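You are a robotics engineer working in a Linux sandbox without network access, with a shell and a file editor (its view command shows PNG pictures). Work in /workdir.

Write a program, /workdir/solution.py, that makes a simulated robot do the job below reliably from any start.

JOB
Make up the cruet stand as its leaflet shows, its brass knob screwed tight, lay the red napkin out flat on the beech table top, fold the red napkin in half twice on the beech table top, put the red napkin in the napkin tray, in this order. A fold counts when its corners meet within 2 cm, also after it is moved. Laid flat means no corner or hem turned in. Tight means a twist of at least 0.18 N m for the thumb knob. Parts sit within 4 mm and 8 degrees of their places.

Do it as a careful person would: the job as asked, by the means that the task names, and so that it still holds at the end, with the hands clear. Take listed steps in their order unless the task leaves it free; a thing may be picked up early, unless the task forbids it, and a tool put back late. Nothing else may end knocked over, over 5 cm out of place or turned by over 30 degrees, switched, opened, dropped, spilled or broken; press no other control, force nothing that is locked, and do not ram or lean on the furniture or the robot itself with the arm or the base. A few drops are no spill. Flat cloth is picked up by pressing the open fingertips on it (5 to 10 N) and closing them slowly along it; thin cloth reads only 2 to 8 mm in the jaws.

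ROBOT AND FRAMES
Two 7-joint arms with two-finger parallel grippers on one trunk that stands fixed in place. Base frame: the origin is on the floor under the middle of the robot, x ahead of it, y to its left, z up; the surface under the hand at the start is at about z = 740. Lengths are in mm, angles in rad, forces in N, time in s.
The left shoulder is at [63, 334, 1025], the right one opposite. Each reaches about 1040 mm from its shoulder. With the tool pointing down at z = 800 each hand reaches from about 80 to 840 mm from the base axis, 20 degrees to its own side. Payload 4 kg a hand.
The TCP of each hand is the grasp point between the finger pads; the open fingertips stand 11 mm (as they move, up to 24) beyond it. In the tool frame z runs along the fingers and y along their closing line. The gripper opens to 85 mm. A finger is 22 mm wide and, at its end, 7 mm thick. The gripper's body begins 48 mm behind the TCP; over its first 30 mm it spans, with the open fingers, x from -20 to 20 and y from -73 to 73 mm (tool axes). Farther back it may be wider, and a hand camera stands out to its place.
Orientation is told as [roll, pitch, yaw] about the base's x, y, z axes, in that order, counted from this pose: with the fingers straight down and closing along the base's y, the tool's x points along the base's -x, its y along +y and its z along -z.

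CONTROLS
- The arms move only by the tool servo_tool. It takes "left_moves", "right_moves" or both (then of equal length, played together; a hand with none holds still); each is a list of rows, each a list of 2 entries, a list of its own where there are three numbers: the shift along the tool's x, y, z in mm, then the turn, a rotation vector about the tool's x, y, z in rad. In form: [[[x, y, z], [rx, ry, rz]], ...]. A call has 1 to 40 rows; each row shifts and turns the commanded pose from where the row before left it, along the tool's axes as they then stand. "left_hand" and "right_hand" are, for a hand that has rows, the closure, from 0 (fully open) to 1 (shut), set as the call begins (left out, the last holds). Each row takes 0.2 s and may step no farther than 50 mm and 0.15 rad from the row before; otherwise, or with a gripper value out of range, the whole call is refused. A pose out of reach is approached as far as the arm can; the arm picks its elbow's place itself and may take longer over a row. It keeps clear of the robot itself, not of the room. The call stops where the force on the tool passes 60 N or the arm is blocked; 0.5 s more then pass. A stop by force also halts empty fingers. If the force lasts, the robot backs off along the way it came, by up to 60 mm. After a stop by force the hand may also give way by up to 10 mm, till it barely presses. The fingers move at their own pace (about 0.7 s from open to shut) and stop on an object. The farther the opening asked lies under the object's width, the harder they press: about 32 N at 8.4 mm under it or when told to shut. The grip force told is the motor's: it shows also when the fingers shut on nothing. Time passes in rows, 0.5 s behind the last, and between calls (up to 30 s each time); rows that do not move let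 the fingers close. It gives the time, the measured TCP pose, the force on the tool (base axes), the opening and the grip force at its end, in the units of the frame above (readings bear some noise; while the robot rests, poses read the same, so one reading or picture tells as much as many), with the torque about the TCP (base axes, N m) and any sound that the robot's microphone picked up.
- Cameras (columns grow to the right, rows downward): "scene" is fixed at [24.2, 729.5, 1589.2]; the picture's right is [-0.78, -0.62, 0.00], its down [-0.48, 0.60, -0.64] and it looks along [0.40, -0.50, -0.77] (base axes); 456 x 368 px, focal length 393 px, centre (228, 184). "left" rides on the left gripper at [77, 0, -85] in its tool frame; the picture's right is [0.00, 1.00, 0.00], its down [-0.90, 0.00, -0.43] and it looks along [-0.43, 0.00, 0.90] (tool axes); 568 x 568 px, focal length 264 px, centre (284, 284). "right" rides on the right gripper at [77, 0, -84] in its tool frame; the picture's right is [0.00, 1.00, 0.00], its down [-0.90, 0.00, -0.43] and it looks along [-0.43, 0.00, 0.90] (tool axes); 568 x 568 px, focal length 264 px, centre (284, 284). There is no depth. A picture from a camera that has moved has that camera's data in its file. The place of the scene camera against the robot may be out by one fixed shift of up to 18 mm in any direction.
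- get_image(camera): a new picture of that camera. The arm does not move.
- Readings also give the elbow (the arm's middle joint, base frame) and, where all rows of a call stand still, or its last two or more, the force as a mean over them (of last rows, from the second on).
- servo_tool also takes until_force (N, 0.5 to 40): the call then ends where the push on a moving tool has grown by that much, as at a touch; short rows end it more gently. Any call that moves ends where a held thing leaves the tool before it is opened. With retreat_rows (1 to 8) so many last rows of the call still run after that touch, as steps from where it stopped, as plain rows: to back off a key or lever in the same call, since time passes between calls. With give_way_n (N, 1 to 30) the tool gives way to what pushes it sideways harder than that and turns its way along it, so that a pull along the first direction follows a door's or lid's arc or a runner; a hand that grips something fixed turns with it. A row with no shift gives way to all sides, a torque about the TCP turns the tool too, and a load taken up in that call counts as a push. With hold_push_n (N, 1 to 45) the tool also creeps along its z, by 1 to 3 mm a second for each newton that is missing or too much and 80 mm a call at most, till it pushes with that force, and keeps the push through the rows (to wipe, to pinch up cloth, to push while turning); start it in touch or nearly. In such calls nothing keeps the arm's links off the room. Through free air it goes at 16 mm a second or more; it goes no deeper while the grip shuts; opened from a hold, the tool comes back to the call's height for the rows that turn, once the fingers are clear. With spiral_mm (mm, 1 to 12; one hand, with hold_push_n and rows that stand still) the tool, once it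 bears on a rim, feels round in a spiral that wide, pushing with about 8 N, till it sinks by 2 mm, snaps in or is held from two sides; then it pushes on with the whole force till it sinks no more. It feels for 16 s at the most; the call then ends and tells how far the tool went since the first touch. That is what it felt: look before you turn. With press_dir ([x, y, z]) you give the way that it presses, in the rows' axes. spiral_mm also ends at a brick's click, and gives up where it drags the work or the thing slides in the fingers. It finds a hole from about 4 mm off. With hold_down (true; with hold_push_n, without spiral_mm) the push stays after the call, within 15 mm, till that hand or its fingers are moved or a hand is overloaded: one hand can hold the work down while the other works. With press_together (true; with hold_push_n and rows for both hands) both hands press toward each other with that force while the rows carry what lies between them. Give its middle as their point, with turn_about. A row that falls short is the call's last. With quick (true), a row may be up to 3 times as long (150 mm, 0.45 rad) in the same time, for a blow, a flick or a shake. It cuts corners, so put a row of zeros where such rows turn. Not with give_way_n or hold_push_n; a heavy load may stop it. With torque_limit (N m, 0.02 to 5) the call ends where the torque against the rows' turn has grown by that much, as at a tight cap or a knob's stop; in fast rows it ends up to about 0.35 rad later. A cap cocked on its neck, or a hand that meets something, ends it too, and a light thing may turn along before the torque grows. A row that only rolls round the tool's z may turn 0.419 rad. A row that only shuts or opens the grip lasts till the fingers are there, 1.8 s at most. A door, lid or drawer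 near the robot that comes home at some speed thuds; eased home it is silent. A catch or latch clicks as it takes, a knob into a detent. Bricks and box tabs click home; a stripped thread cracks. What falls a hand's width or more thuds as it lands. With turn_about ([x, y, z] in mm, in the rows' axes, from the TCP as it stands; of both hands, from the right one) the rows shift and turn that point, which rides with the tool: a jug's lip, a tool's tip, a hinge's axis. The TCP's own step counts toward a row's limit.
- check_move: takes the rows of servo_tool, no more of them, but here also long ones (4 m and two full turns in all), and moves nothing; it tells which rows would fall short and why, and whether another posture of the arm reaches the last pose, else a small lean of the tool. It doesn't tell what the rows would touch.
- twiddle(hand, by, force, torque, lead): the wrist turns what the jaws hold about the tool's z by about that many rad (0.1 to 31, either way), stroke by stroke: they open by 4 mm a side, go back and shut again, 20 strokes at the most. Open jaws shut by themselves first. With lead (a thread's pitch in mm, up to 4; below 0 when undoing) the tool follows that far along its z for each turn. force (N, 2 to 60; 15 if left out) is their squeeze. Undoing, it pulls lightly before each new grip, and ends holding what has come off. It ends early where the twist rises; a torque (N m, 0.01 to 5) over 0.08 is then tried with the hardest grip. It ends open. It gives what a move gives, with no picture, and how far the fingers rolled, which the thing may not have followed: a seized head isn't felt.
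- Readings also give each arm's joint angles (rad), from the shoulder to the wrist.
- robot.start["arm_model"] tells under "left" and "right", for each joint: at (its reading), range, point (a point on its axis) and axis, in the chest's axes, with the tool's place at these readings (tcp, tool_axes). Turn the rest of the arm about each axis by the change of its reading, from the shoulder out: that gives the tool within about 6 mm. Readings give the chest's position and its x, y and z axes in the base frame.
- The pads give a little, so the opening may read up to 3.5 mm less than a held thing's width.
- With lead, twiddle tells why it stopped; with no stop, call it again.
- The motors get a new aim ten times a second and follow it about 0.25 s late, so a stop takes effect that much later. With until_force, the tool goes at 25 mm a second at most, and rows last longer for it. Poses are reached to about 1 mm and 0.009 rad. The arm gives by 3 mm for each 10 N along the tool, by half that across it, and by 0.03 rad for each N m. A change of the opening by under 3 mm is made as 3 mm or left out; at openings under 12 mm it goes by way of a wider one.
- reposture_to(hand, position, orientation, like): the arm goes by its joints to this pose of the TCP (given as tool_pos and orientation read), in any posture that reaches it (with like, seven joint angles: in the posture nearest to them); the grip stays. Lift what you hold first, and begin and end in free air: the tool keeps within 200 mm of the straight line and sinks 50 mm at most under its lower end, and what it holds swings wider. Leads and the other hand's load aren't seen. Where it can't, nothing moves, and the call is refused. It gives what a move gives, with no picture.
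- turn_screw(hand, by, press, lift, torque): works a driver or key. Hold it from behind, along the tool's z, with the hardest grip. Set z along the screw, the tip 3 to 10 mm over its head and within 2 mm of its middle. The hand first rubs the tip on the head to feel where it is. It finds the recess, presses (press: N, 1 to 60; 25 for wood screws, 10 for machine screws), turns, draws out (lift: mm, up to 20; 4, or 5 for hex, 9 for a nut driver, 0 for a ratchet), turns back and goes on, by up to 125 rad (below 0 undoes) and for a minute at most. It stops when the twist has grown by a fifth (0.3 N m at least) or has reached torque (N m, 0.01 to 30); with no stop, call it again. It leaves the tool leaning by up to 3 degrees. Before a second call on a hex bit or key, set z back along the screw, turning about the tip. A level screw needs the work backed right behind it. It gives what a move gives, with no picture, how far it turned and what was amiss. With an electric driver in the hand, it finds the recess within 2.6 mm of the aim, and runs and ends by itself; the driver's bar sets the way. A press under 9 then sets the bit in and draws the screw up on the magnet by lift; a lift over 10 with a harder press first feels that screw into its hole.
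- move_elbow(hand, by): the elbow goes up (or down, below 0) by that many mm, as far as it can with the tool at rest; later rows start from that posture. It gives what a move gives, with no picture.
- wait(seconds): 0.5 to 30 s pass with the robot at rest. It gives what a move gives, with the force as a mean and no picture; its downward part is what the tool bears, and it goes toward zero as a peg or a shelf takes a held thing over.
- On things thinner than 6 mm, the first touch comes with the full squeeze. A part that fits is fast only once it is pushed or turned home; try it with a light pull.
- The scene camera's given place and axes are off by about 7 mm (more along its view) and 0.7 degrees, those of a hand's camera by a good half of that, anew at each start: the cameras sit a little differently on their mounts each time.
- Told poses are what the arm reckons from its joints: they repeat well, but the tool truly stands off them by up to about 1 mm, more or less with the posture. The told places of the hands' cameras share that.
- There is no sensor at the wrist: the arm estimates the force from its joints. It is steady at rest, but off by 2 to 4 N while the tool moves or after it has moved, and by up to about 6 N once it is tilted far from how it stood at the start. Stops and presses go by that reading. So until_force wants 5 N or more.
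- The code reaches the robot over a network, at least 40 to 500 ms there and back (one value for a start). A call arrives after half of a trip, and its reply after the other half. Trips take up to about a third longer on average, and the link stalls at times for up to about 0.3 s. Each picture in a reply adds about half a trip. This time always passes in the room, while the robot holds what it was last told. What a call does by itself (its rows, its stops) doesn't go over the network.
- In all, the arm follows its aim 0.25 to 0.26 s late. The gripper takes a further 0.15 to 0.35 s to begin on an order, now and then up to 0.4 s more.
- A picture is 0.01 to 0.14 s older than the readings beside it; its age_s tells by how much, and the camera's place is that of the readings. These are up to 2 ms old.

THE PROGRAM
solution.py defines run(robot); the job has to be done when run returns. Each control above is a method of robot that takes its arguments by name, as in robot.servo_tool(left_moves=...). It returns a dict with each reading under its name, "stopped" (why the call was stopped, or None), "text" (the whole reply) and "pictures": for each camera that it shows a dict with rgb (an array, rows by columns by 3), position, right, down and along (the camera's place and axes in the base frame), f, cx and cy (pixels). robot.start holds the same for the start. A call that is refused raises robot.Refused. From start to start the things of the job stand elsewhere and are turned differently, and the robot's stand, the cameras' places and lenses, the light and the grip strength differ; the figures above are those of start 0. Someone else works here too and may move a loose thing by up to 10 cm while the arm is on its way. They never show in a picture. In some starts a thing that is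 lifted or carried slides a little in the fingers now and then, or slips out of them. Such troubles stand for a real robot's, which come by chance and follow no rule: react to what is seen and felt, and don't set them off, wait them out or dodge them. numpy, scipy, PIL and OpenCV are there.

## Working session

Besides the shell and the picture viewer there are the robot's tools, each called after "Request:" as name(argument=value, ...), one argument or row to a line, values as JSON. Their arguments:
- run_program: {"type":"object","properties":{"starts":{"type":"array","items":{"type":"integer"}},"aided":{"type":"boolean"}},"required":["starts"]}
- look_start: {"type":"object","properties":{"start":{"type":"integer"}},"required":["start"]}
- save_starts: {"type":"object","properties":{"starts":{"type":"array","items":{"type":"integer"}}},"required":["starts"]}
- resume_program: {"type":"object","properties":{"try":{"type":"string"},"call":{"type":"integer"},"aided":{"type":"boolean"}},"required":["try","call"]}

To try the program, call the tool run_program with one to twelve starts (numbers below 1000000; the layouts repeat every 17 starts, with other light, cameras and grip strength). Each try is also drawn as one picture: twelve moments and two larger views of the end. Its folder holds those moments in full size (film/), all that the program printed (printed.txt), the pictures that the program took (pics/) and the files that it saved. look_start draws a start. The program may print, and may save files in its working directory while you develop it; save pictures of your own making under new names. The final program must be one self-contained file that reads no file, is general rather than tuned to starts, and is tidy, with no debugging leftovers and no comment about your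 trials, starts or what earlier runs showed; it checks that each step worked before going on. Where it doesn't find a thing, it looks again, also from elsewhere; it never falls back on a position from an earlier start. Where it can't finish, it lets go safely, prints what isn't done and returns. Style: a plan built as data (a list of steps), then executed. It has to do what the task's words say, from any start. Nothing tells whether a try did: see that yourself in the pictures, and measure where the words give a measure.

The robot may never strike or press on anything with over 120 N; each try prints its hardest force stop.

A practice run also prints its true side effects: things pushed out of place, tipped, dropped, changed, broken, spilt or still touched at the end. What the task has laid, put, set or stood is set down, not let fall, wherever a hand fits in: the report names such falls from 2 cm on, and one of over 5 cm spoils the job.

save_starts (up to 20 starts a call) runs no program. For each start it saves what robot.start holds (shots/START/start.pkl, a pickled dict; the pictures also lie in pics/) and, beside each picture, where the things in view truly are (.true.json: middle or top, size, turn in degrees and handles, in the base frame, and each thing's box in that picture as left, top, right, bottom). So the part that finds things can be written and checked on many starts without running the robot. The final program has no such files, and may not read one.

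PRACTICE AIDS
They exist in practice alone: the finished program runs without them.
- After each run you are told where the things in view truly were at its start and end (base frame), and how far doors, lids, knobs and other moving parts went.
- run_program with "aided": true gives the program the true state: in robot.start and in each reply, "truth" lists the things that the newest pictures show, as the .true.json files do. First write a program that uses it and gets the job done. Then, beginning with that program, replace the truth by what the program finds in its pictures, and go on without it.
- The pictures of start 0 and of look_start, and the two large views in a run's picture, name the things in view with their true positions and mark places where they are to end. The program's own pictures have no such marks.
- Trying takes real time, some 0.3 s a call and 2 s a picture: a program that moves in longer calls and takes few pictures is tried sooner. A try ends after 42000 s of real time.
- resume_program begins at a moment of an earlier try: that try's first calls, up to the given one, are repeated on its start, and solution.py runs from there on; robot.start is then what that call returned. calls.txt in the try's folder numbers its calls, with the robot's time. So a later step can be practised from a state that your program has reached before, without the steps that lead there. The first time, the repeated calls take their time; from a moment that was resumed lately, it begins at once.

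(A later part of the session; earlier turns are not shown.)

```bash
cd /workdir && cat src/a_core.py src/d_place.py src/y_plan.py
```

```text
"""Cruet stand and napkin: assemble the stand, then spread, fold and stow the napkin."""
import collections
import contextlib
import functools
import itertools

import cv2
import numpy as np
from scipy import ndimage, optimize, spatial
from scipy.spatial.transform import Rotation

HANDS = ("left", "right")
UP = np.array([0.0, 0.0, 1.0])
TOOL_DOWN = np.diag([-1.0, 1.0, -1.0])
FULL_OPENING = 85.0


class Failed(Exception):
    """A step did not work out; the plan may try it again."""


class OutOfReach(Failed):
    """An arm fell short of a pose."""


# ---------------------------------------------------------------- geometry

def unit(v):
    v = np.asarray(v, float)
    return v / max(np.linalg.norm(v), 1e-9)


def turn(rotvec):
    return Rotation.from_rotvec(rotvec).as_matrix()


def rotvec_of(matrix):
    return Rotation.from_matrix(matrix).as_rotvec()


def wrap(angle):
    return (angle + np.pi) % (2 * np.pi) - np.pi


def heading(angle):
    return np.array([np.cos(angle), np.sin(angle), 0.0])


def bearing(v):
    return float(np.arctan2(v[1], v[0]))


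def at(xy, z):
    return np.array([xy[0], xy[1], z], float)


def apart(a, b):
    return float(np.hypot(a[0] - b[0], a[1] - b[1]))


def down(yaw=0.0, lean=0.0, toward=None):
    """Tool axes: fingers down, camera trailing behind heading `yaw`, tips leaning `toward` a heading."""
    toward = yaw if toward is None else toward
    return turn(np.cross(heading(toward), UP) * lean) @ turn(UP * yaw) @ TOOL_DOWN


def tip_reach(opening):
    """How far the fingertips stand beyond the TCP at this opening."""
    return float(np.interp(opening, [0, 20, 36, 50, 65, 85], [24.0, 23.8, 22.5, 20.5, 17.5, 11.0]))


# ---------------------------------------------------------------- arm model

class Arm:
    """Kinematics of one arm, to foresee what it reaches and how its wrist winds up."""

    def __init__(self, model, chest):
        self.zero = np.array(model["at"])
        self.limit = np.array(model["range"])
        self.points = np.array(model["point"]) + chest
        self.axes = np.array([unit(a) for a in model["axis"]])
        self.tcp = np.array(model["tcp"]) + chest
        self.tool = Rotation.from_matrix(np.array(model["tool_axes"]).T).as_matrix()
        self.shoulder = self.points[1]

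    def forward(self, q):
        spins = turn(self.axes * (q - self.zero)[:, None])
        rot, shift, points, axes = np.eye(3), np.zeros(3), [], []
        for spin, point, axis in zip(spins, self.points, self.axes):
            points.append(rot @ point + shift)
            axes.append(rot @ axis)
            shift = shift + rot @ (point - spin @ point)
            rot = rot @ spin
        return rot @ self.tcp + shift, rot @ self.tool, np.array(points), np.array(axes)

    def follow(self, q, poses):
        """Joint angles after tracking these poses with an endless last joint, and the worst miss in mm."""
        q, worst = np.array(q, float), 0.0
        low, high = self.limit[:6, 0] + 0.05, self.limit[:6, 1] - 0.05
        low[3] = 0.25
        for position, axes in poses:
            for _ in range(8):
                p, r, points, joints = self.forward(q)
                error = np.r_[(position - p) / 300, rotvec_of(axes @ r.T)]
                if np.linalg.norm(error) < 0.004:
                    break
                jac = np.vstack([np.cross(joints, p - points).T / 300, joints.T])
                ease = np.r_[np.clip(np.minimum(q[:6] - low, high - q[:6]) / 0.3, 0.15, 1), 1]
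                step = ease * (jac.T @ np.linalg.solve(jac * ease @ jac.T + 2e-3 * np.eye(6), error))
                q += step / max(1.0, np.abs(step).max() / 0.4)
                q[:6] = np.clip(q[:6], low, high)
            worst = max(worst, 300 * np.linalg.norm(error))
        return q, worst

    def stretch(self, position, axes):
        """Share of the arm's length that it takes to put the wrist behind this pose."""
        hand = np.linalg.norm(self.tcp - self.points[5])
        length = np.linalg.norm(self.points[3] - self.points[1]) + np.linalg.norm(self.points[5] - self.points[3])
        return np.linalg.norm(position - hand * axes[:, 2] - self.shoulder) / length


# ---------------------------------------------------------------- motion

def glide(start, end, count, spin=0):
    """Poses on the straight way from one pose to another, with `spin` more full turns of the wrist."""
    swing = rotvec_of(start[1].T @ end[1])
    return [(start[0] + (end[0] - start[0]) * t, start[1] @ turn(swing * t) @ turn(UP * 2 * np.pi * spin * t))
            for t in np.arange(1, count + 1) / count]


def rows_along(start, path):
    """The servo rows that lead from a pose through these others."""
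    return [[(r.T @ (position - p)).tolist(), rotvec_of(r.T @ axes).tolist()]
            for (p, r), (position, axes) in zip([start, *path], path)]


def rows_needed(start, end, step, spin=0, swing=0.14):
    twist = rotvec_of(start[1].T @ end[1])
    angle = np.hypot(np.linalg.norm(twist[:2]), twist[2] + 2 * np.pi * spin)
    if spin:
        angle += np.linalg.norm(twist[:2])
    return int(max(1, np.ceil(np.linalg.norm(end[0] - start[0]) / step), np.ceil(angle / swing)))


class Body:
    """The robot's two hands: readings, the poses last commanded, and moves in the base frame."""

    def __init__(self, robot):
        self.robot = robot
        self.now = dict(robot.start)
        chest = np.array(self.now["chest position"], float)
        self.arms = {h: Arm(robot.start["arm_model"][h], chest) for h in HANDS}
        self.aim = {h: self.pose(h) for h in HANDS}
        self.heeds_losses = True

    def pose(self, hand):
        axes = Rotation.from_euler("xyz", self.now[hand + "_orientation"]).as_matrix() @ TOOL_DOWN
        return np.array(self.now[hand + "_tool_pos"], float), axes

    def width(self, hand):
        return self.now[hand + "_grip_width"]

    def force(self, hand):
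        return np.array(self.now[hand + "_wrist_force"], float)

    def joints(self, hand):
        return np.array(self.now[hand + "_joint angles"], float)

    def call(self, control, **arguments):
        try:
            reply = getattr(self.robot, control)(**arguments)
        except self.robot.Refused as refusal:
            raise Failed(f"{control} was refused: {refusal}") from refusal
        self.now.update(reply)
        return reply

    def play(self, paths, opening=None, **options):
        """Lead the hands through these poses, one a row. Tells whether an awaited touch ended the move."""
        for hand, width in (opening or {}).items():
            options[hand + "_hand"] = float(np.clip(1 - width / FULL_OPENING, 0, 1))
        total = len(next(iter(paths.values())))
        for first in range(0, total, 40):
            moves = {}
            for hand, path in paths.items():
                moves[hand + "_moves"] = rows_along(self.aim[hand], path[first:first + 40])
                self.aim[hand] = path[first:first + 40][-1]
            reply = self.call("servo_tool", **moves, **options)
            stopped = reply["stopped"]
            for hand in paths:
                (p, r), (aim_p, aim_r) = self.pose(hand), self.aim[hand]
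                miss = max(np.linalg.norm(p - aim_p), 100 * np.linalg.norm(rotvec_of(r.T @ aim_r)))
                if stopped or miss > 2.5:
                    self.aim[hand] = (p, r)
                if miss > 10 and not stopped and any(hand in key and "out of reach" in key for key in reply):
                    raise OutOfReach(f"the {hand} hand cannot reach {np.round(aim_p)}")
            if stopped and ("spiral_mm" in options or "until_force" in options and "changed by" in stopped):
                return True
            if stopped and (self.heeds_losses or "left the tool" not in stopped):
                raise Failed(stopped)
        return False

    def reaches(self, hand, poses):
        """Ask the robot whether the hand gets through these poses from where it is."""
        reply = self.robot.check_move(**{hand + "_moves": rows_along(self.aim[hand], poses)})
        return "fall short" not in reply["text"]

    def untangle(self, hand, position, axes):
        """Bring an arm with a joint at its end into a pose by its joints, with its elbow straight up."""
        self.call("reposture_to", hand=hand, position=position.tolist(), like=[0, 0.4, 0, 1.4, 0, 1.5, 0],
                  orientation=Rotation.from_matrix(axes @ TOOL_DOWN).as_euler("xyz").tolist())
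        self.aim[hand] = self.pose(hand)

    def foresee(self, hand, poses):
        """Joint angles and worst miss if the hand went through these poses by the short way."""
        way, last = [], self.aim[hand]
        for pose in poses:
            way += glide(last, pose, rows_needed(last, pose, 80, swing=0.35))
            last = pose
        return self.arms[hand].follow(self.joints(hand), way)

    def move(self, goals, step=45.0, swing=0.14, unwind=False, then=(), **options):
        """Move hands straight to {hand: (position, axes)}; with `unwind` the wrist may go the long way round."""
        goals = {h: (np.array(p, float), self.aim[h][1] if r is None else r) for h, (p, r) in goals.items()}
        spins = dict.fromkeys(goals, 0)
        if unwind:
            for hand, goal in goals.items():
                joints = np.array([self.foresee(hand, [goal, *then][:n + 1])[0] for n in range(len(then) + 1)])
                winding = joints[:, 6] + 0.85 * joints[:, 4]
                middle = (winding.max() + winding.min()) / 2
                if np.abs(joints[:, 6]).max() > 2.6 and abs(middle) > np.pi + 0.2:
                    arm = self.arms[hand]
                    spins[hand] = -int(np.sign(middle) * np.sign(arm.axes[6] @ arm.tool[:, 2]))
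        count = max(rows_needed(self.aim[h], g, step, spins[h], swing) for h, g in goals.items())
        return self.play({h: glide(self.aim[h], g, count, spins[h]) for h, g in goals.items()}, **options)

    def go(self, hand, position, axes=None, opening=None, **options):
        opening = None if opening is None else {hand: opening}
        return self.move({hand: (position, axes)}, opening=opening, **options)

    def shift(self, hand, by, **options):
        return self.go(hand, self.aim[hand][0] + np.array(by, float), **options)

    def jaws(self, hand, opening, rows=1, **options):
        return self.play({hand: [self.aim[hand]] * rows}, {hand: opening}, **options)

    def leaning(self, hand, position, axes, most=0.97):
        """These axes, with the fingers leaned away from the shoulder as far as it takes to reach a position."""
        arm = self.arms[hand]
        hinge = np.cross(heading(bearing(position - arm.shoulder)), UP)
        leaned = [turn(hinge * lean) @ axes for lean in np.arange(0, 0.9, 0.04)]
        return next((r for r in leaned if arm.stretch(position, r) < most), leaned[-1])

    def settle(self, hand, position, axes, within=0.6):
        """Trim the commanded pose till the measured one is where it should be."""
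        for _ in range(4):
            p, r = self.pose(hand)
            if np.linalg.norm(position - p) < within and np.linalg.norm(rotvec_of(r.T @ axes)) < 0.008:
                break
            aim_p, aim_r = self.aim[hand]
            self.go(hand, aim_p + 0.8 * (position - p), turn(0.8 * rotvec_of(axes @ r.T)) @ aim_r)


# ---------------------------------------------------------------- the workplace

CLEAR = ROD_TOP + 24
PARKED = {"left": np.array([400.0, 420.0, 1080.0]), "right": np.array([400.0, -420.0, 1080.0])}
EASY = {"left": down(0.6), "right": down(-0.6)}


class Workplace:
    """The robot at the table: looking, and crossing the table above all that stands on it."""

    def __init__(self, robot):
        self.body = Body(robot)
        self.eyes = {hand: Eye() for hand in HANDS}
        self.table = None

    def look(self, hand):
        picture = self.body.call("get_image", camera=hand)["pictures"][hand]
        return View(picture, self.eyes[hand], self.body.pose(hand), self.body.width(hand))

    def travel(self, hand, position, axes, level=CLEAR + 14, opening=None, then=()):
        """Cross to above a position; an empty hand that gets stuck on the way is untangled at its home."""
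        try:
            self.cross(hand, position, axes, level, opening, then)
        except OutOfReach:
            if opening is None:
                raise
            here = self.body.aim[hand][0]
            self.body.untangle(hand, at((here + PARKED[hand]) / 2, 1100), down(bearing(axes[:, 1]) - np.pi / 2))
            self.cross(hand, position, axes, level, opening, then)

    def cross(self, hand, position, axes, level, opening, then):
        """Rise to a level and cross to above a position; the hand turns only well back from the leaflet."""
        body = self.body
        here, start_axes = body.aim[hand]
        start, end = at(here, max(here[2], level)), at(position, max(position[2], level))

        def kept_back(point):
            limit = self.table.leaflet_foot - 40 + 0.37 * (point[2] - 900) if self.table else np.inf
            return np.r_[min(point[0], limit), point[1:]] if point[2] < 1040 else point

        for point, wanted, crossing in ((start, start_axes, False), (kept_back(start), start_axes, False),
                                        (kept_back(end), axes, True), (end, axes, False)):
            if crossing or np.linalg.norm(point - body.aim[hand][0]) > 1:
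                body.go(hand, point, body.leaning(hand, point, wanted, 0.985), unwind=crossing,
                        opening=opening if crossing else None, then=[(position, axes), *then])

    def view_from(self, hand, position, axes):
        self.travel(hand, position, axes, opening=FULL_OPENING)
        return self.look(hand)

    def lower(self, hand, position, axes, force=10):
        """Go down to a pose, feeling for things in the way."""
        for _ in range(3):
            before = self.body.pose(hand)[0]
            if not self.body.go(hand, position, axes, step=20, until_force=force):
                return
            if np.linalg.norm(self.body.pose(hand)[0] - before) < 6:
                break
        raise Failed(f"something is in the way of the {hand} hand")

    def withdraw(self, hand):
        """Raise an empty hand clear of the table, whatever posture it was left in."""
        position, axes = self.body.aim[hand]
        self.travel(hand, position, axes, CLEAR + 60, opening=self.body.width(hand))
        self.travel(hand, position, EASY[hand], CLEAR + 60, opening=FULL_OPENING)

    def park(self, hand):
        """Take a hand out of the way, and right its elbow if that has drifted to one side."""
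        self.travel(hand, PARKED[hand], EASY[hand], opening=FULL_OPENING)
        if abs(self.body.joints(hand)[4]) > 0.35:
            with contextlib.suppress(Failed):
                self.body.untangle(hand, PARKED[hand], EASY[hand])


# ---------------------------------------------------------------- the plan

Step = collections.namedtuple("Step", "name action let_go back", defaults=[0])
TRIES = 5


def make_plan(cruet, napkin):
    """The steps in their order, each with its way to free the hands and how many steps to go back after a failure."""
    def fitting(shape):
        return functools.partial(cruet.fit, shape)

    def checking(length, width):
        return functools.partial(napkin.check_shape, length, width)

    return [Step("find the cruet stand and its parts", cruet.survey, cruet.let_go),
            Step("put the post over the rod", fitting(POST), cruet.let_go),
            Step("start the knob on the thread", cruet.start_knob, cruet.let_go),
            Step("screw the knob down", cruet.tighten_knob, cruet.let_go),
            Step("bring the wells within reach", cruet.bring_stand_in_reach, cruet.let_go),
            *(Step(f"put the {shape.name} in its well", fitting(shape), cruet.let_go) for shape in BOTTLES),
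            Step("make room on the beech top", cruet.clear_stand_away, cruet.let_go),
            Step("make sure the knob is tight", cruet.tighten_knob, cruet.let_go),
            Step("check the cruet stand", cruet.check, cruet.let_go),
            Step("find the tray and the basket", napkin.survey, napkin.let_go),
            Step("lay the napkin out flat", napkin.lay_flat, napkin.let_go),
            Step("fold the napkin in half", napkin.fold_once, napkin.let_go, back=1),
            Step("check the first fold", checking(SIDE, HALF), napkin.let_go, back=2),
            Step("fold the napkin in half again", napkin.fold_twice, napkin.let_go, back=1),
            Step("check the second fold", checking(HALF, HALF), napkin.let_go, back=4),
            Step("put the napkin in the tray", napkin.stow, napkin.let_go, back=1),
            Step("check the napkin in the tray", napkin.check_tray, napkin.let_go, back=6)]


def carry_out(step):
    """Do a step and tell whether it worked; if it did not, the hands are freed."""
    try:
        log("== STEP", step.name, _n[0])
        step.action()
        return True
    except Failed as trouble:
        print(f"Trouble with '{step.name}': {trouble}")
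        log("!! FAILED", step.name, _n[0], trouble)
    try:
        step.let_go()
    except Failed as trouble:
        print(f"Trouble while letting go: {trouble}")
        log("!! LETGO", trouble)
    return False


def execute(plan, index=0):
    failures = collections.Counter()
    while index < len(plan):
        step = plan[index]
        if carry_out(step):
            index += 1
            continue
        failures[step.name] += 1
        if failures[step.name] >= TRIES:
            print("Not done:", "; ".join(left.name for left in plan[index:]))
            return
        index -= step.back
    print("All steps are done.")


def run(robot):
    place = Workplace(robot)
    cruet = Cruet(place)
    execute(make_plan(cruet, Napkin(place, cruet)))
```

```bash
cd /workdir && cat src/g_hands.py src/f_cloth.py
```

```text
# ---------------------------------------------------------------- handling cloth

SIDES = {"left": 1, "right": -1}
AHEAD, LEFTWARD = np.eye(3)[:2]


def tips_at(point, axes, opening=0.0):
    """The pose that puts the fingertips at a point."""
    return np.asarray(point, float) - axes[:, 2] * tip_reach(opening), axes


def stance(anchors, outward, axes, inner, outer, height=0.0, tilt=0.0):
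    """Poses and opening that put the pads so far outward of {hand: anchor}, the outer finger raised by a tilt."""
    opening, lean = outer - inner, turn(across(outward) * -tilt)
    offset = outward * (inner + opening / 2 * np.cos(tilt)) + UP * (height + (opening / 2 + 7) * abs(np.sin(tilt)))
    return {h: tips_at(point + offset, lean @ axes[h], opening) for h, point in anchors.items()}, opening


def crosswise(points, way):
    """The direction from the right hand's point to the left one's, and the one square to it that is nearest to `way`."""
    line = unit(at(points["left"] - points["right"], 0))
    return line, across(line) * np.sign(across(line) @ way)


def facing(line):
    """Tool axes that close along a line from right to left, with the camera ahead."""
    return down(bearing(line) + np.pi / 2)


def clamp_way(edge, way, tab):
    """Poses and openings for taking an edge that juts over the table's: leaned far along `way`, the camera on the table's side."""
    axes = down(bearing(way) + np.pi / 2 * np.sign(way[1]), 0.92 + 0.05 * way[1], bearing(-way))
    edge, closing, stances = edge + tab * min(way[0], 0) * AHEAD, axes[:, 1] * np.sign(axes[2, 1]), []
    for inward, height, opening in ((-30, 35, 72), (-30, -42, 72), (tab - 2, -42, 72), (tab - 2, -18, 38), (tab - 1, -4, 16), (tab, 5, 0)):
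        shy = max(5 + way[0] * (90 - inward), 0) * (opening > 20)
        stances.append((tips_at(edge - inward * way - shy * AHEAD + height * UP + opening / 2 * closing, axes, opening), opening))
    return stances


JUT = {"left": 28.0, "right": 33.0}  # how far a corner is slid over the table's edge
TAB = {"left": 24.0, "right": 32.0}  # how deep it is taken between the pads


class ClothHands:
    """The ways in which the fingers take, carry and let go of cloth."""

    def __init__(self, place):
        self.place, self.body = place, place.body
        self.holding, self.shortfall, self.idle_forces = (), 0, {hand: [0.0] for hand in HANDS}

    def tips(self, hand):
        position, axes = self.body.pose(hand)
        return position + axes[:, 2] * tip_reach(self.body.width(hand))

    def reaching(self, hand, point, axes, opening=0.0):
        """The pose with the fingertips at a point, leaned as far as it takes to reach there."""
        axes = self.body.leaning(hand, tips_at(point, axes, opening)[0], axes, 0.985)
        return tips_at(point, axes, opening)

    def level_axes(self, hand, point, closing):
        """Tool axes that close along a level direction, leaned about it as far as it takes to reach a point."""
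        arm = self.body.arms[hand]
        outward = across(closing) * np.sign(across(closing) @ (point - arm.shoulder))
        leaned = [down(bearing(outward), lean) for lean in np.arange(0, 0.8, 0.04)]
        return next((axes for axes in leaned if arm.stretch(*tips_at(point + 50 * UP, axes)) < 0.98), leaned[-1])

    def empty(self, hands):
        return [hand for hand in hands if self.body.width(hand) < 0.2]

    def check_hold(self):
        for hand in self.empty(self.holding):
            raise Failed(f"the napkin is not in the {hand} hand")

    def lead(self, points, axes, step=20.0, **options):
        """Move the shut fingertips of one hand or both straight to {hand: point}, keeping hold of the cloth."""
        poses = {h: self.reaching(h, p, axes[h]) for h, p in points.items()}
        for _ in range(2):
            touched = self.body.move(poses, step, **options)
            self.check_hold()
            if touched or not self.body.now["stopped"]:
                break
        return touched

    def cramped(self, hand, position, axes):
        """Whether the wrist would be nearer to the shoulder than the elbow allows."""
        return self.body.arms[hand].stretch(position, axes) < 0.365

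    def tipped(self, points, axes):
        """These axes for {hand: point} close by the robot, the wrists tipped forward as far as the elbows need."""
        for lean in np.arange(0, 0.5, 0.04):
            tipped = {hand: turn(LEFTWARD * lean) @ axes[hand] for hand in points}
            if not any(self.cramped(hand, *tips_at(point - 12 * AHEAD, tipped[hand])) for hand, point in points.items()):
                break
        return tipped

    def lead_close(self, points, axes):
        self.lead(points, self.tipped(points, axes))

    def carry(self, middle, line, span, height, step=20.0, **options):
        """Bring both hands onto a line, so high above the table."""
        points = {hand: at(middle + sign * span / 2 * line, TABLE + height) for hand, sign in SIDES.items()}
        return self.lead(points, dict.fromkeys(HANDS, facing(line)), step, **options)

    def pull(self):
        return (self.body.force("right") - self.body.force("left"))[1]

    def tauten(self, middle, height, widest):
        """Draw the hands apart till the cloth between them is straight, and tell their distance."""
        span, slack = 0.0, self.pull()
        for _ in range(3):
            touched = self.carry(middle, LEFTWARD, widest, height, 10, until_force=5)
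            before, span = span, apart(*map(self.tips, HANDS))
            if not touched or span - before < 15 or before and self.pull() > slack + 7:
                break
        DEV(self, f"taut{span:.0f}", 2)
        return span - 8

    def hover(self, poses, opening):
        """Bring the hands, from their own sides, over some poses, and tell what they see from there."""
        middle = np.mean([p for p, _ in poses.values()], 0)
        for hand, (position, axes) in sorted(poses.items(), reverse=True):
            self.place.travel(hand, at(position + 50 * unit(position - middle), CLEAR), axes, opening=opening)
        self.assume({h: self.reaching(h, at(p, TABLE + 70), r) for h, (p, r) in poses.items()}, opening)
        return {hand: self.place.look(hand) for hand in poses}

    def descend(self, poses, opening):
        self.assume(poses, opening, 30)
        for hand, pose in poses.items():
            self.body.settle(hand, *pose, 1.0)
            self.idle_forces[hand].append(self.body.force(hand)[2])

    def reading(self, hands, force):
        """What these hands read when they truly press with a force."""
        return float(force + np.clip(max(np.median(self.idle_forces[hand][-5:]) for hand in hands) - 0.5, 0, 5))

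    def assume(self, poses, opening, step=45.0):
        self.body.move(poses, step, opening=dict.fromkeys(poses, opening))

    def bear(self, stances, force):
        """Press down on the cloth in the first stance, and keep pressing while the fingers go through the others."""
        body = self.body
        for (last, _), (poses, opening) in zip([stances[0], *stances], stances):
            rows = 7 if poses is last else 3
            body.play({h: [(at(p, body.aim[h][0][2] + min(p[2] - last[h][0][2], 0)), r)] * rows for h, (p, r) in poses.items()},
                      dict.fromkeys(poses, opening), hold_push_n=self.reading(poses, force))
            body.aim.update({hand: body.pose(hand) for hand in poses})
            DEV(self, f"w{opening:.0f}", 3)

    def squeeze(self, hands, **options):
        """Fingers that met thin cloth may rest on it lightly: ease them and shut again till they press."""
        body = self.body
        for _ in range(3):
            light = {h: body.width(h) + 2.5 for h in hands if body.now[h + "_grip_force"] < 16 and not self.empty([h])}
            for openings in (light, dict.fromkeys(light, 0)) if light else ():
                body.play({hand: [body.aim[hand]] for hand in light}, openings, **options)

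    def pinch(self, cloth, points, closing, axes, opening=48, thickest=np.inf):
        """Gather the cloth at {hand: point} between the fingertips.

        A hand that misses tries again farther in, and one that gets too many layers farther out."""
        poses, _ = stance({h: p + 8 * UP for h, p in points.items()}, closing, axes, -opening / 2, opening / 2)
        views, width = self.hover(poses, opening), self.body.width
        poses = {h: (p + cloth.shift_in(views[h], p), r) for h, (p, r) in poses.items()}
        self.descend(poses, opening)
        self.holding = tuple(points)
        for force, most in ((6.5, thickest), (8, thickest), (9, np.inf), (10, np.inf)):
            self.bear([(poses, opening), (poses, 0)], force)
            self.squeeze(poses)
            thick = [hand for hand in poses if 3.2 < width(hand) <= most]
            if thick:
                self.rise(thick, 16)
            poses = {h: (p + (7 if width(h) < 0.6 else -7) * unit(at(cloth.middle - p, 0)), r)
                     for h, (p, r) in poses.items() if not 0.6 <= width(h) <= most}
            if not poses:
                return
            log(">>   missed", *((h, width(h)) for h in poses))
            self.rise(poses, 14)
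            self.assume({h: (p + 6 * UP, r) for h, (p, r) in poses.items()}, opening)
            self.assume(poses, opening)
        raise Failed("the fingers do not get hold of the napkin")

    def set_down(self, middle, way, span, beyond=(0, 0, 0, 0, 0)):
        """Land two pinched corners, coming from so far beyond and moving inward, so that their tips trail out."""
        line = across(way) * np.sign(across(way)[1])
        for along, height, wider in zip(beyond, (27, 18, 9, 4, 4), (4, -14, -30, -26, 0)):
            self.carry(middle + along * way, line, span + wider, height, 8)
        DEV(self, "laid", 2)
        self.unpinch(line)

    def unpinch(self, line):
        """Press both pinches on the table and open them outward, which draws their ridges flat."""
        poses, self.holding = dict(self.body.aim), ()
        self.bear([({h: (p + SIDES[h] * opening / 2 * line, r) for h, (p, r) in poses.items()}, opening)
                   for opening in (0, 18, 36, 52)], 6)
        DEV(self, "unpinched", 2)
        self.rise(poses)

    def slide(self, hand, point, goal, yaws):
        """Press the open fingertips on the folded cloth, and slide and turn it with all its layers."""
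        ends = [at(end, TABLE + 9) for end in (point, goal)]
        upright = self.tipped({hand: min(ends, key=lambda end: apart(end, self.body.arms[hand].shoulder))}, {hand: down(np.pi)})[hand]
        start, end = (tips_at(tips, turn(UP * yaw) @ upright, 64) for tips, yaw in zip(ends, yaws))
        self.place.travel(hand, *start, opening=64)
        self.descend({hand: start}, 64)
        self.bear([({hand: start}, 64)], 7)
        self.body.go(hand, at(end[0], self.body.aim[hand][0][2]), end[1], step=10, swing=0.05, hold_push_n=self.reading([hand], 7))
        self.rise([hand])

    def rise(self, hands, by=70):
        self.body.move({h: self.reaching(h, self.tips(h) + by * UP, self.body.aim[h][1], self.body.width(h)) for h in hands})

    def clamping(self, hand, edge, cloud, least_yaw):
        """The direction to lean to and the stances for a clamp for which the arm has room, if there is one."""
        for yaw in np.arange(0.2, least_yaw, -0.05):
            way = heading(SIDES[hand] * (np.pi / 2 + yaw))
            stances = clamp_way(edge, way, TAB[hand])
            if not any(self.cramped(hand, *pose) for pose, _ in stances) \
                    and all(clearance(*pose, opening, cloud) > 1 for pose, opening in stances[1:3]):
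                return way, stances
        return None

    def clamp(self, hand, edge, cloud, thinnest, lift=False):
        """Take a corner that juts over the table's edge by its faces: one finger lifts it from below, the other comes down on it."""
        body, clamping = self.body, self.clamping(hand, edge, cloud, -0.3)
        if clamping is None:
            raise Failed("the arm has no room to take the corner")
        way, stances = clamping
        position, axes = stances[0][0]
        log(">>   way", way.round(2), axes[2, 2].round(2))
        self.assume({hand: (at(position, 1000), axes)}, 72)
        for index, (pose, opening) in enumerate(stances):
            self.assume({hand: pose}, opening, 10 if index else 30)
            if not index:
                body.call("move_elbow", hand=hand, by=200)
                log(">>   elbow", body.now[hand + "_elbow"], body.joints(hand))
            DEV(self, f"c{opening}", 2)
        self.holding = hand,
        self.squeeze([hand])
        self.check_hold()
        if body.width(hand) < thinnest or lift and self.leaves_layer(hand, edge, way):
            self.assume({hand: stances[-1][0]}, 0, 10)
            self.release(hand, way)
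            self.shortfall = (self.shortfall + 5) % 15
            raise Failed("the fingers did not take all layers")
        self.shortfall = 0
        return way

    def leaves_layer(self, hand, edge, way):
        """Lift a clamped corner, and tell whether a layer has stayed on the table under it."""
        self.body.shift(hand, 36 * UP - 6 * way, step=12)
        under = at(edge, LYING) + mesh(np.arange(16, 34, 2), -SIDES[hand] * np.arange(8, 22, 2), 0).reshape(-1, 3)
        red = self.place.look(hand).tint_at("red", under) > 0
        log(">>   behind", red.mean().round(2))
        DEV(self, "lifted")
        return red.mean() > 0.3

    def clasp(self, cloth, hand, edge, outward, axes):
        """Take the folded cloth beside its spine: one finger pins it while the other pushes its edge up to that one."""
        view = self.hover(*stance({hand: edge}, outward, {hand: axes}, -31, 8))[hand]
        pins = {hand: at(edge + cloth.shift_in(view, edge) - 31 * outward, TABLE + 10)}
        stances = [stance(pins, outward, {hand: axes}, 0, w, tilt=-2 / (w + 7)) for w in (39, 31, 23, 16)]
        self.descend(*stances[0])
        self.bear(stances, 7)
        position, axes = self.body.aim[hand]
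        self.bear([({hand: (position - 5 * outward, axes)}, 0)], 4)
        self.holding += hand,
        self.squeeze([hand])
        self.check_hold()
        DEV(self, "clasped")

    def release(self, hand, ahead, sweep=0):
        """Open the fingers without pushing on the cloth behind or under them, sweep its end ahead, and rise."""
        self.holding, axes = tuple(other for other in self.holding if other != hand), self.body.aim[hand][1]
        point = self.tips(hand) + 14 * ahead + 18 * abs(axes[2, 1]) * UP
        for by in sorted({0, sweep}):
            self.assume({hand: self.reaching(hand, point + by * (ahead - 0.4 * UP), axes, 36)}, 36, 7)
        DEV(self, "released" + hand, 2)
        self.rise([hand], 70)

    def part(self):
        """Raise both hands off the cloth and draw each to its own side."""
        body = self.body
        here = {hand: body.aim[hand][0] for hand in HANDS}
        if apart(*here.values()) < 330:
            away = unit(at(here["left"] - here["right"], 0))
            inward = AHEAD * max(self.place.table.front + 170 - max(point[0] for point in here.values()), 0)
            for rise, spread in ((CLEAR + 20, 20 * away), (CLEAR + 60, 40 * away + [0, 110, 0])):
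                goals = {h: at(here[h] + s * spread + inward, max(here[h][2], rise)) for h, s in SIDES.items()}
                body.move({h: (p, body.leaning(h, p, facing(-body.aim[h][1][:, 1]), 0.985)) for h, p in goals.items()})


# ---------------------------------------------------------------- seeing the napkin

SIDE, CELL, LYING = 318.0, 19.7, TABLE + 1
Peak = collections.namedtuple("Peak", "point inward likeness")


def across(way):
    """The level direction to the left of another."""
    return np.cross(UP, unit(at(way, 0)))


def disc(radius):
    return cv2.getStructuringElement(cv2.MORPH_ELLIPSE, (2 * radius + 1,) * 2)


class Cloth:
    """The napkin as some views show it: mapped from straight above, a millimetre to a cell."""

    def __init__(self, views, middle, half=330, level=LYING, least=2500):
        self.views, self.level = views, level
        self.origin = at(middle, level) - [half, half, 0]
        self.plane = self.origin + mesh(np.arange(2 * half), np.arange(2 * half), 0)
        red = (mean_tint(views, "red", self.plane) > 0).astype(np.uint8)
        labels, count = ndimage.label(cv2.morphologyEx(red, cv2.MORPH_CLOSE, disc(9)))
        sizes = np.bincount(labels.ravel(), minlength=2)[1:]
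        if sizes.max() < least:
            raise Failed("the napkin was not found")
        self.mask = ndimage.binary_fill_holes(labels == sizes.argmax() + 1)
        self.area, self.middle = float(self.mask.sum()), self.plane[self.mask].mean(0)
        border = max(cv2.findContours(self.mask.astype(np.uint8), cv2.RETR_EXTERNAL, cv2.CHAIN_APPROX_NONE)[0], key=len)
        self.outline = self.plane[border[:, 0, 1], border[:, 0, 0]]

    def covers(self, points):
        return pick(self.mask.astype(np.float32), (points - self.origin)[..., 1::-1]) > 0.5

    def is_whole(self):
        """Whether the views reach beyond the outline all round."""
        beyond = self.outline + 12 * np.array([unit(way) for way in self.outline - self.middle])
        return np.mean(sum(view.sees(beyond) for view in self.views) < 0.5) < 0.02

    def shift_in(self, view, near):
        """How far off a later, closer view has the cloth around a point."""
        points = at(near, self.level) + mesh(*[np.arange(-70, 71, 2)] * 2, 0).reshape(-1, 3)
        points = points[np.all([view.sees(points + 7 * way) > 0.9 for way in ring(4)], 0)]
        seen = Cloth([view], near, 110, self.level, 600).covers(points)
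        shifts = mesh(*[np.arange(-9, 10)] * 2, 0).reshape(-1, 3)
        misses = [np.mean(seen != self.covers(points - shift)) + 0.0012 * np.linalg.norm(shift) for shift in shifts]
        if min(misses) > 0.5 * seen.mean():
            raise Failed("the napkin is no longer where it was")
        return shifts[np.argmin(misses)]

    def directions(self):
        """The two directions of its edges that are nearest to ahead and to the left."""
        angle = np.radians(cv2.minAreaRect(self.outline[:, :2].astype(np.float32))[2])
        return heading(wrap(4 * angle) / 4), heading(wrap(4 * angle) / 4 + np.pi / 2)

    def flaws(self, least):
        """The outward directions of those corners of the spread napkin that are rumpled or turned in."""
        sound, first = [peak.point for peak in self.peaks() if peak.likeness > least], bearing(sum(self.directions()))
        ways = [heading(first + quarter * np.pi / 2) for quarter in range(4)]
        return [way for way in ways if all(apart(point, self.tip(way)) > 25 for point in sound)]

    def paleness(self, points):
        """From 0 on the red ground to 1 on a stripe."""
        seen = sum(view.sees(points) for view in self.views)
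        redness = sum(pick(view.colours()[..., 1], view.project(points)) * view.sees(points) for view in self.views)
        return np.clip((0.65 - redness / np.maximum(seen, 1e-3)) / 0.5, 0, 1) * (seen > 0.9) * self.covers(points)

    def on_stripe(self, point, way, reach=24):
        """The nearest point on a stripe that runs about along `way` near a point."""
        offsets = np.arange(-reach, reach + 0.1, 0.5)
        patch = at(point, self.level) + offsets[:, None, None] * across(way) + np.arange(-9, 10)[:, None] * unit(at(way, 0))
        profile = ndimage.gaussian_filter1d(np.median(self.paleness(patch), 1), 5)
        if np.ptp(profile) < 0.2:
            raise Failed("the napkin's middle stripe cannot be made out")
        return at(point, self.level) + offsets[profile.argmax()] * across(way)

    def edge(self, point, way):
        """Where the cloth ends, going from a point on it along `way`."""
        line = at(point, self.level) + np.outer(np.arange(0, 400, 0.5), unit(at(way, 0)))
        return line[np.argmin(self.covers(line))]

    def extent(self, point, way, aside, offsets):
        """How far the cloth reaches from a point along `way`, as a mean over some lines so far to one side."""
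        return np.mean([self.edge(point + offset * aside, way) - point for offset in offsets], 0) @ way

    def straight_end(self, point, sense):
        """How far the outline runs about straight from a point of it, in one sense of going round."""
        line = np.roll(self.outline, -np.argmin(np.linalg.norm(self.outline - point, axis=1)), 0)[::4 * sense]
        bent = (n for n in range(10, len(line)) if np.abs((line[:n] - point) @ across(line[n] - point)).max() > 16)
        return line[next(bent, 10) - 4]

    def tip(self, way):
        """The point of the outline that lies farthest along a direction."""
        return self.outline[np.argmax(self.outline @ way)]

    def corner(self, first, second):
        """Where the two edges meet that face these directions; a curled tip does not count."""
        tip, normals, levels = self.tip(first + second), [], []
        for facing, other in ((first, second), (second, first)):
            lines = tip - np.arange(14, 62, 2)[:, None, None] * other - np.arange(-25, 25, 0.5)[:, None] * facing
            covered = self.covers(lines)
            rim = lines[np.arange(len(lines)), covered.argmax(1)]
            rim = rim[covered.any(1) & ~covered[:, 0] & (sum(view.sees(rim + 4 * facing) for view in self.views) > 0.9)]
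            if len(rim) < 10:
                return tip
            slope, level = np.polyfit(rim @ other, rim @ facing, 1)
            normals.append((facing - slope * other)[:2])
            levels.append(level)
        return at(np.linalg.solve(normals, levels), self.level)

    def peaks(self):
        """The jutting points of the outline, each with its likeness to a flat, pointed corner of the napkin."""
        line = ndimage.gaussian_filter1d(self.outline, 2, axis=0, mode="wrap")
        before, after = np.roll(line, 30, 0) - line, np.roll(line, -30, 0) - line
        sharpness = (before * after).sum(1) / np.linalg.norm(before, axis=1) / np.linalg.norm(after, axis=1)
        sharpness[~self.covers(line + (before + after) / 3)] = -1
        peaks = []
        for index in np.flatnonzero((sharpness == ndimage.maximum_filter1d(sharpness, 50, mode="wrap")) & (sharpness > -0.8)):
            ways = [unit(line[(index + 56 * sign) % len(line)] - line[(index + 12 * sign) % len(line)]) for sign in (1, -1)]
            steps = np.arange(6, 74, 2.0)
            patch = line[index] + steps[:, None, None] * ways[0] + steps[:, None] * ways[1]
            pale, likeness = self.paleness(patch), 0.0
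            for first, second in itertools.product(np.arange(30, 46, 2), repeat=2):
                stripes = np.add.outer(np.abs(steps - first) < 3, np.abs(steps - second) < 3)
                likeness = max(likeness, np.corrcoef(stripes.ravel(), pale.ravel() + 1e-6 * stripes.ravel())[0, 1])
            likeness *= self.covers(patch).mean() ** 2 * np.clip(2.5 - 3 * abs(ways[0] @ ways[1]), 0, 1)
            inward, around = unit(before[index] + after[index]), mesh(*[np.arange(-32, 33)] * 2, 0)
            depths = around[self.covers(line[index] + around)] @ unit(ways[0] + ways[1])
            likeness *= np.interp(np.sum(depths < depths.min() + 10), [190, 240], [1, 0.6])
            peaks.append(Peak(line[index], inward, likeness))
        return peaks

    def top_corner(self, first, second):
        """The top layer's corner that faces two directions, reckoned from the nearest crossing of its stripes."""
        steps = np.arange(0, 115)
        patch = self.corner(first, second) - steps[:, None, None] * first - steps[:, None] * second
        pale = self.paleness(patch)
        arms = np.min([np.roll(ndimage.gaussian_filter(pale, np.roll([5, 2], axis)), shift, axis)
                       for axis in (0, 1) for shift in (-11, 11)], 0) - 0.0015 * np.add.outer(steps, steps)
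        if arms[20:95, 20:95].max() < 0.1:
            raise Failed("the top layer's corner does not lie flat")
        point = patch[20:95, 20:95].reshape(-1, 3)[arms[20:95, 20:95].argmax()]
        for way in (first, second):
            point = (self.on_stripe(point + 13 * way, way, 9) + self.on_stripe(point - 13 * way, way, 9)) / 2
        return point + 2 * CELL * sum(unit(self.on_stripe(point + 22 * way, way, 12) - self.on_stripe(point - 14 * way, way, 12))
                                      for way in (first, second))
```

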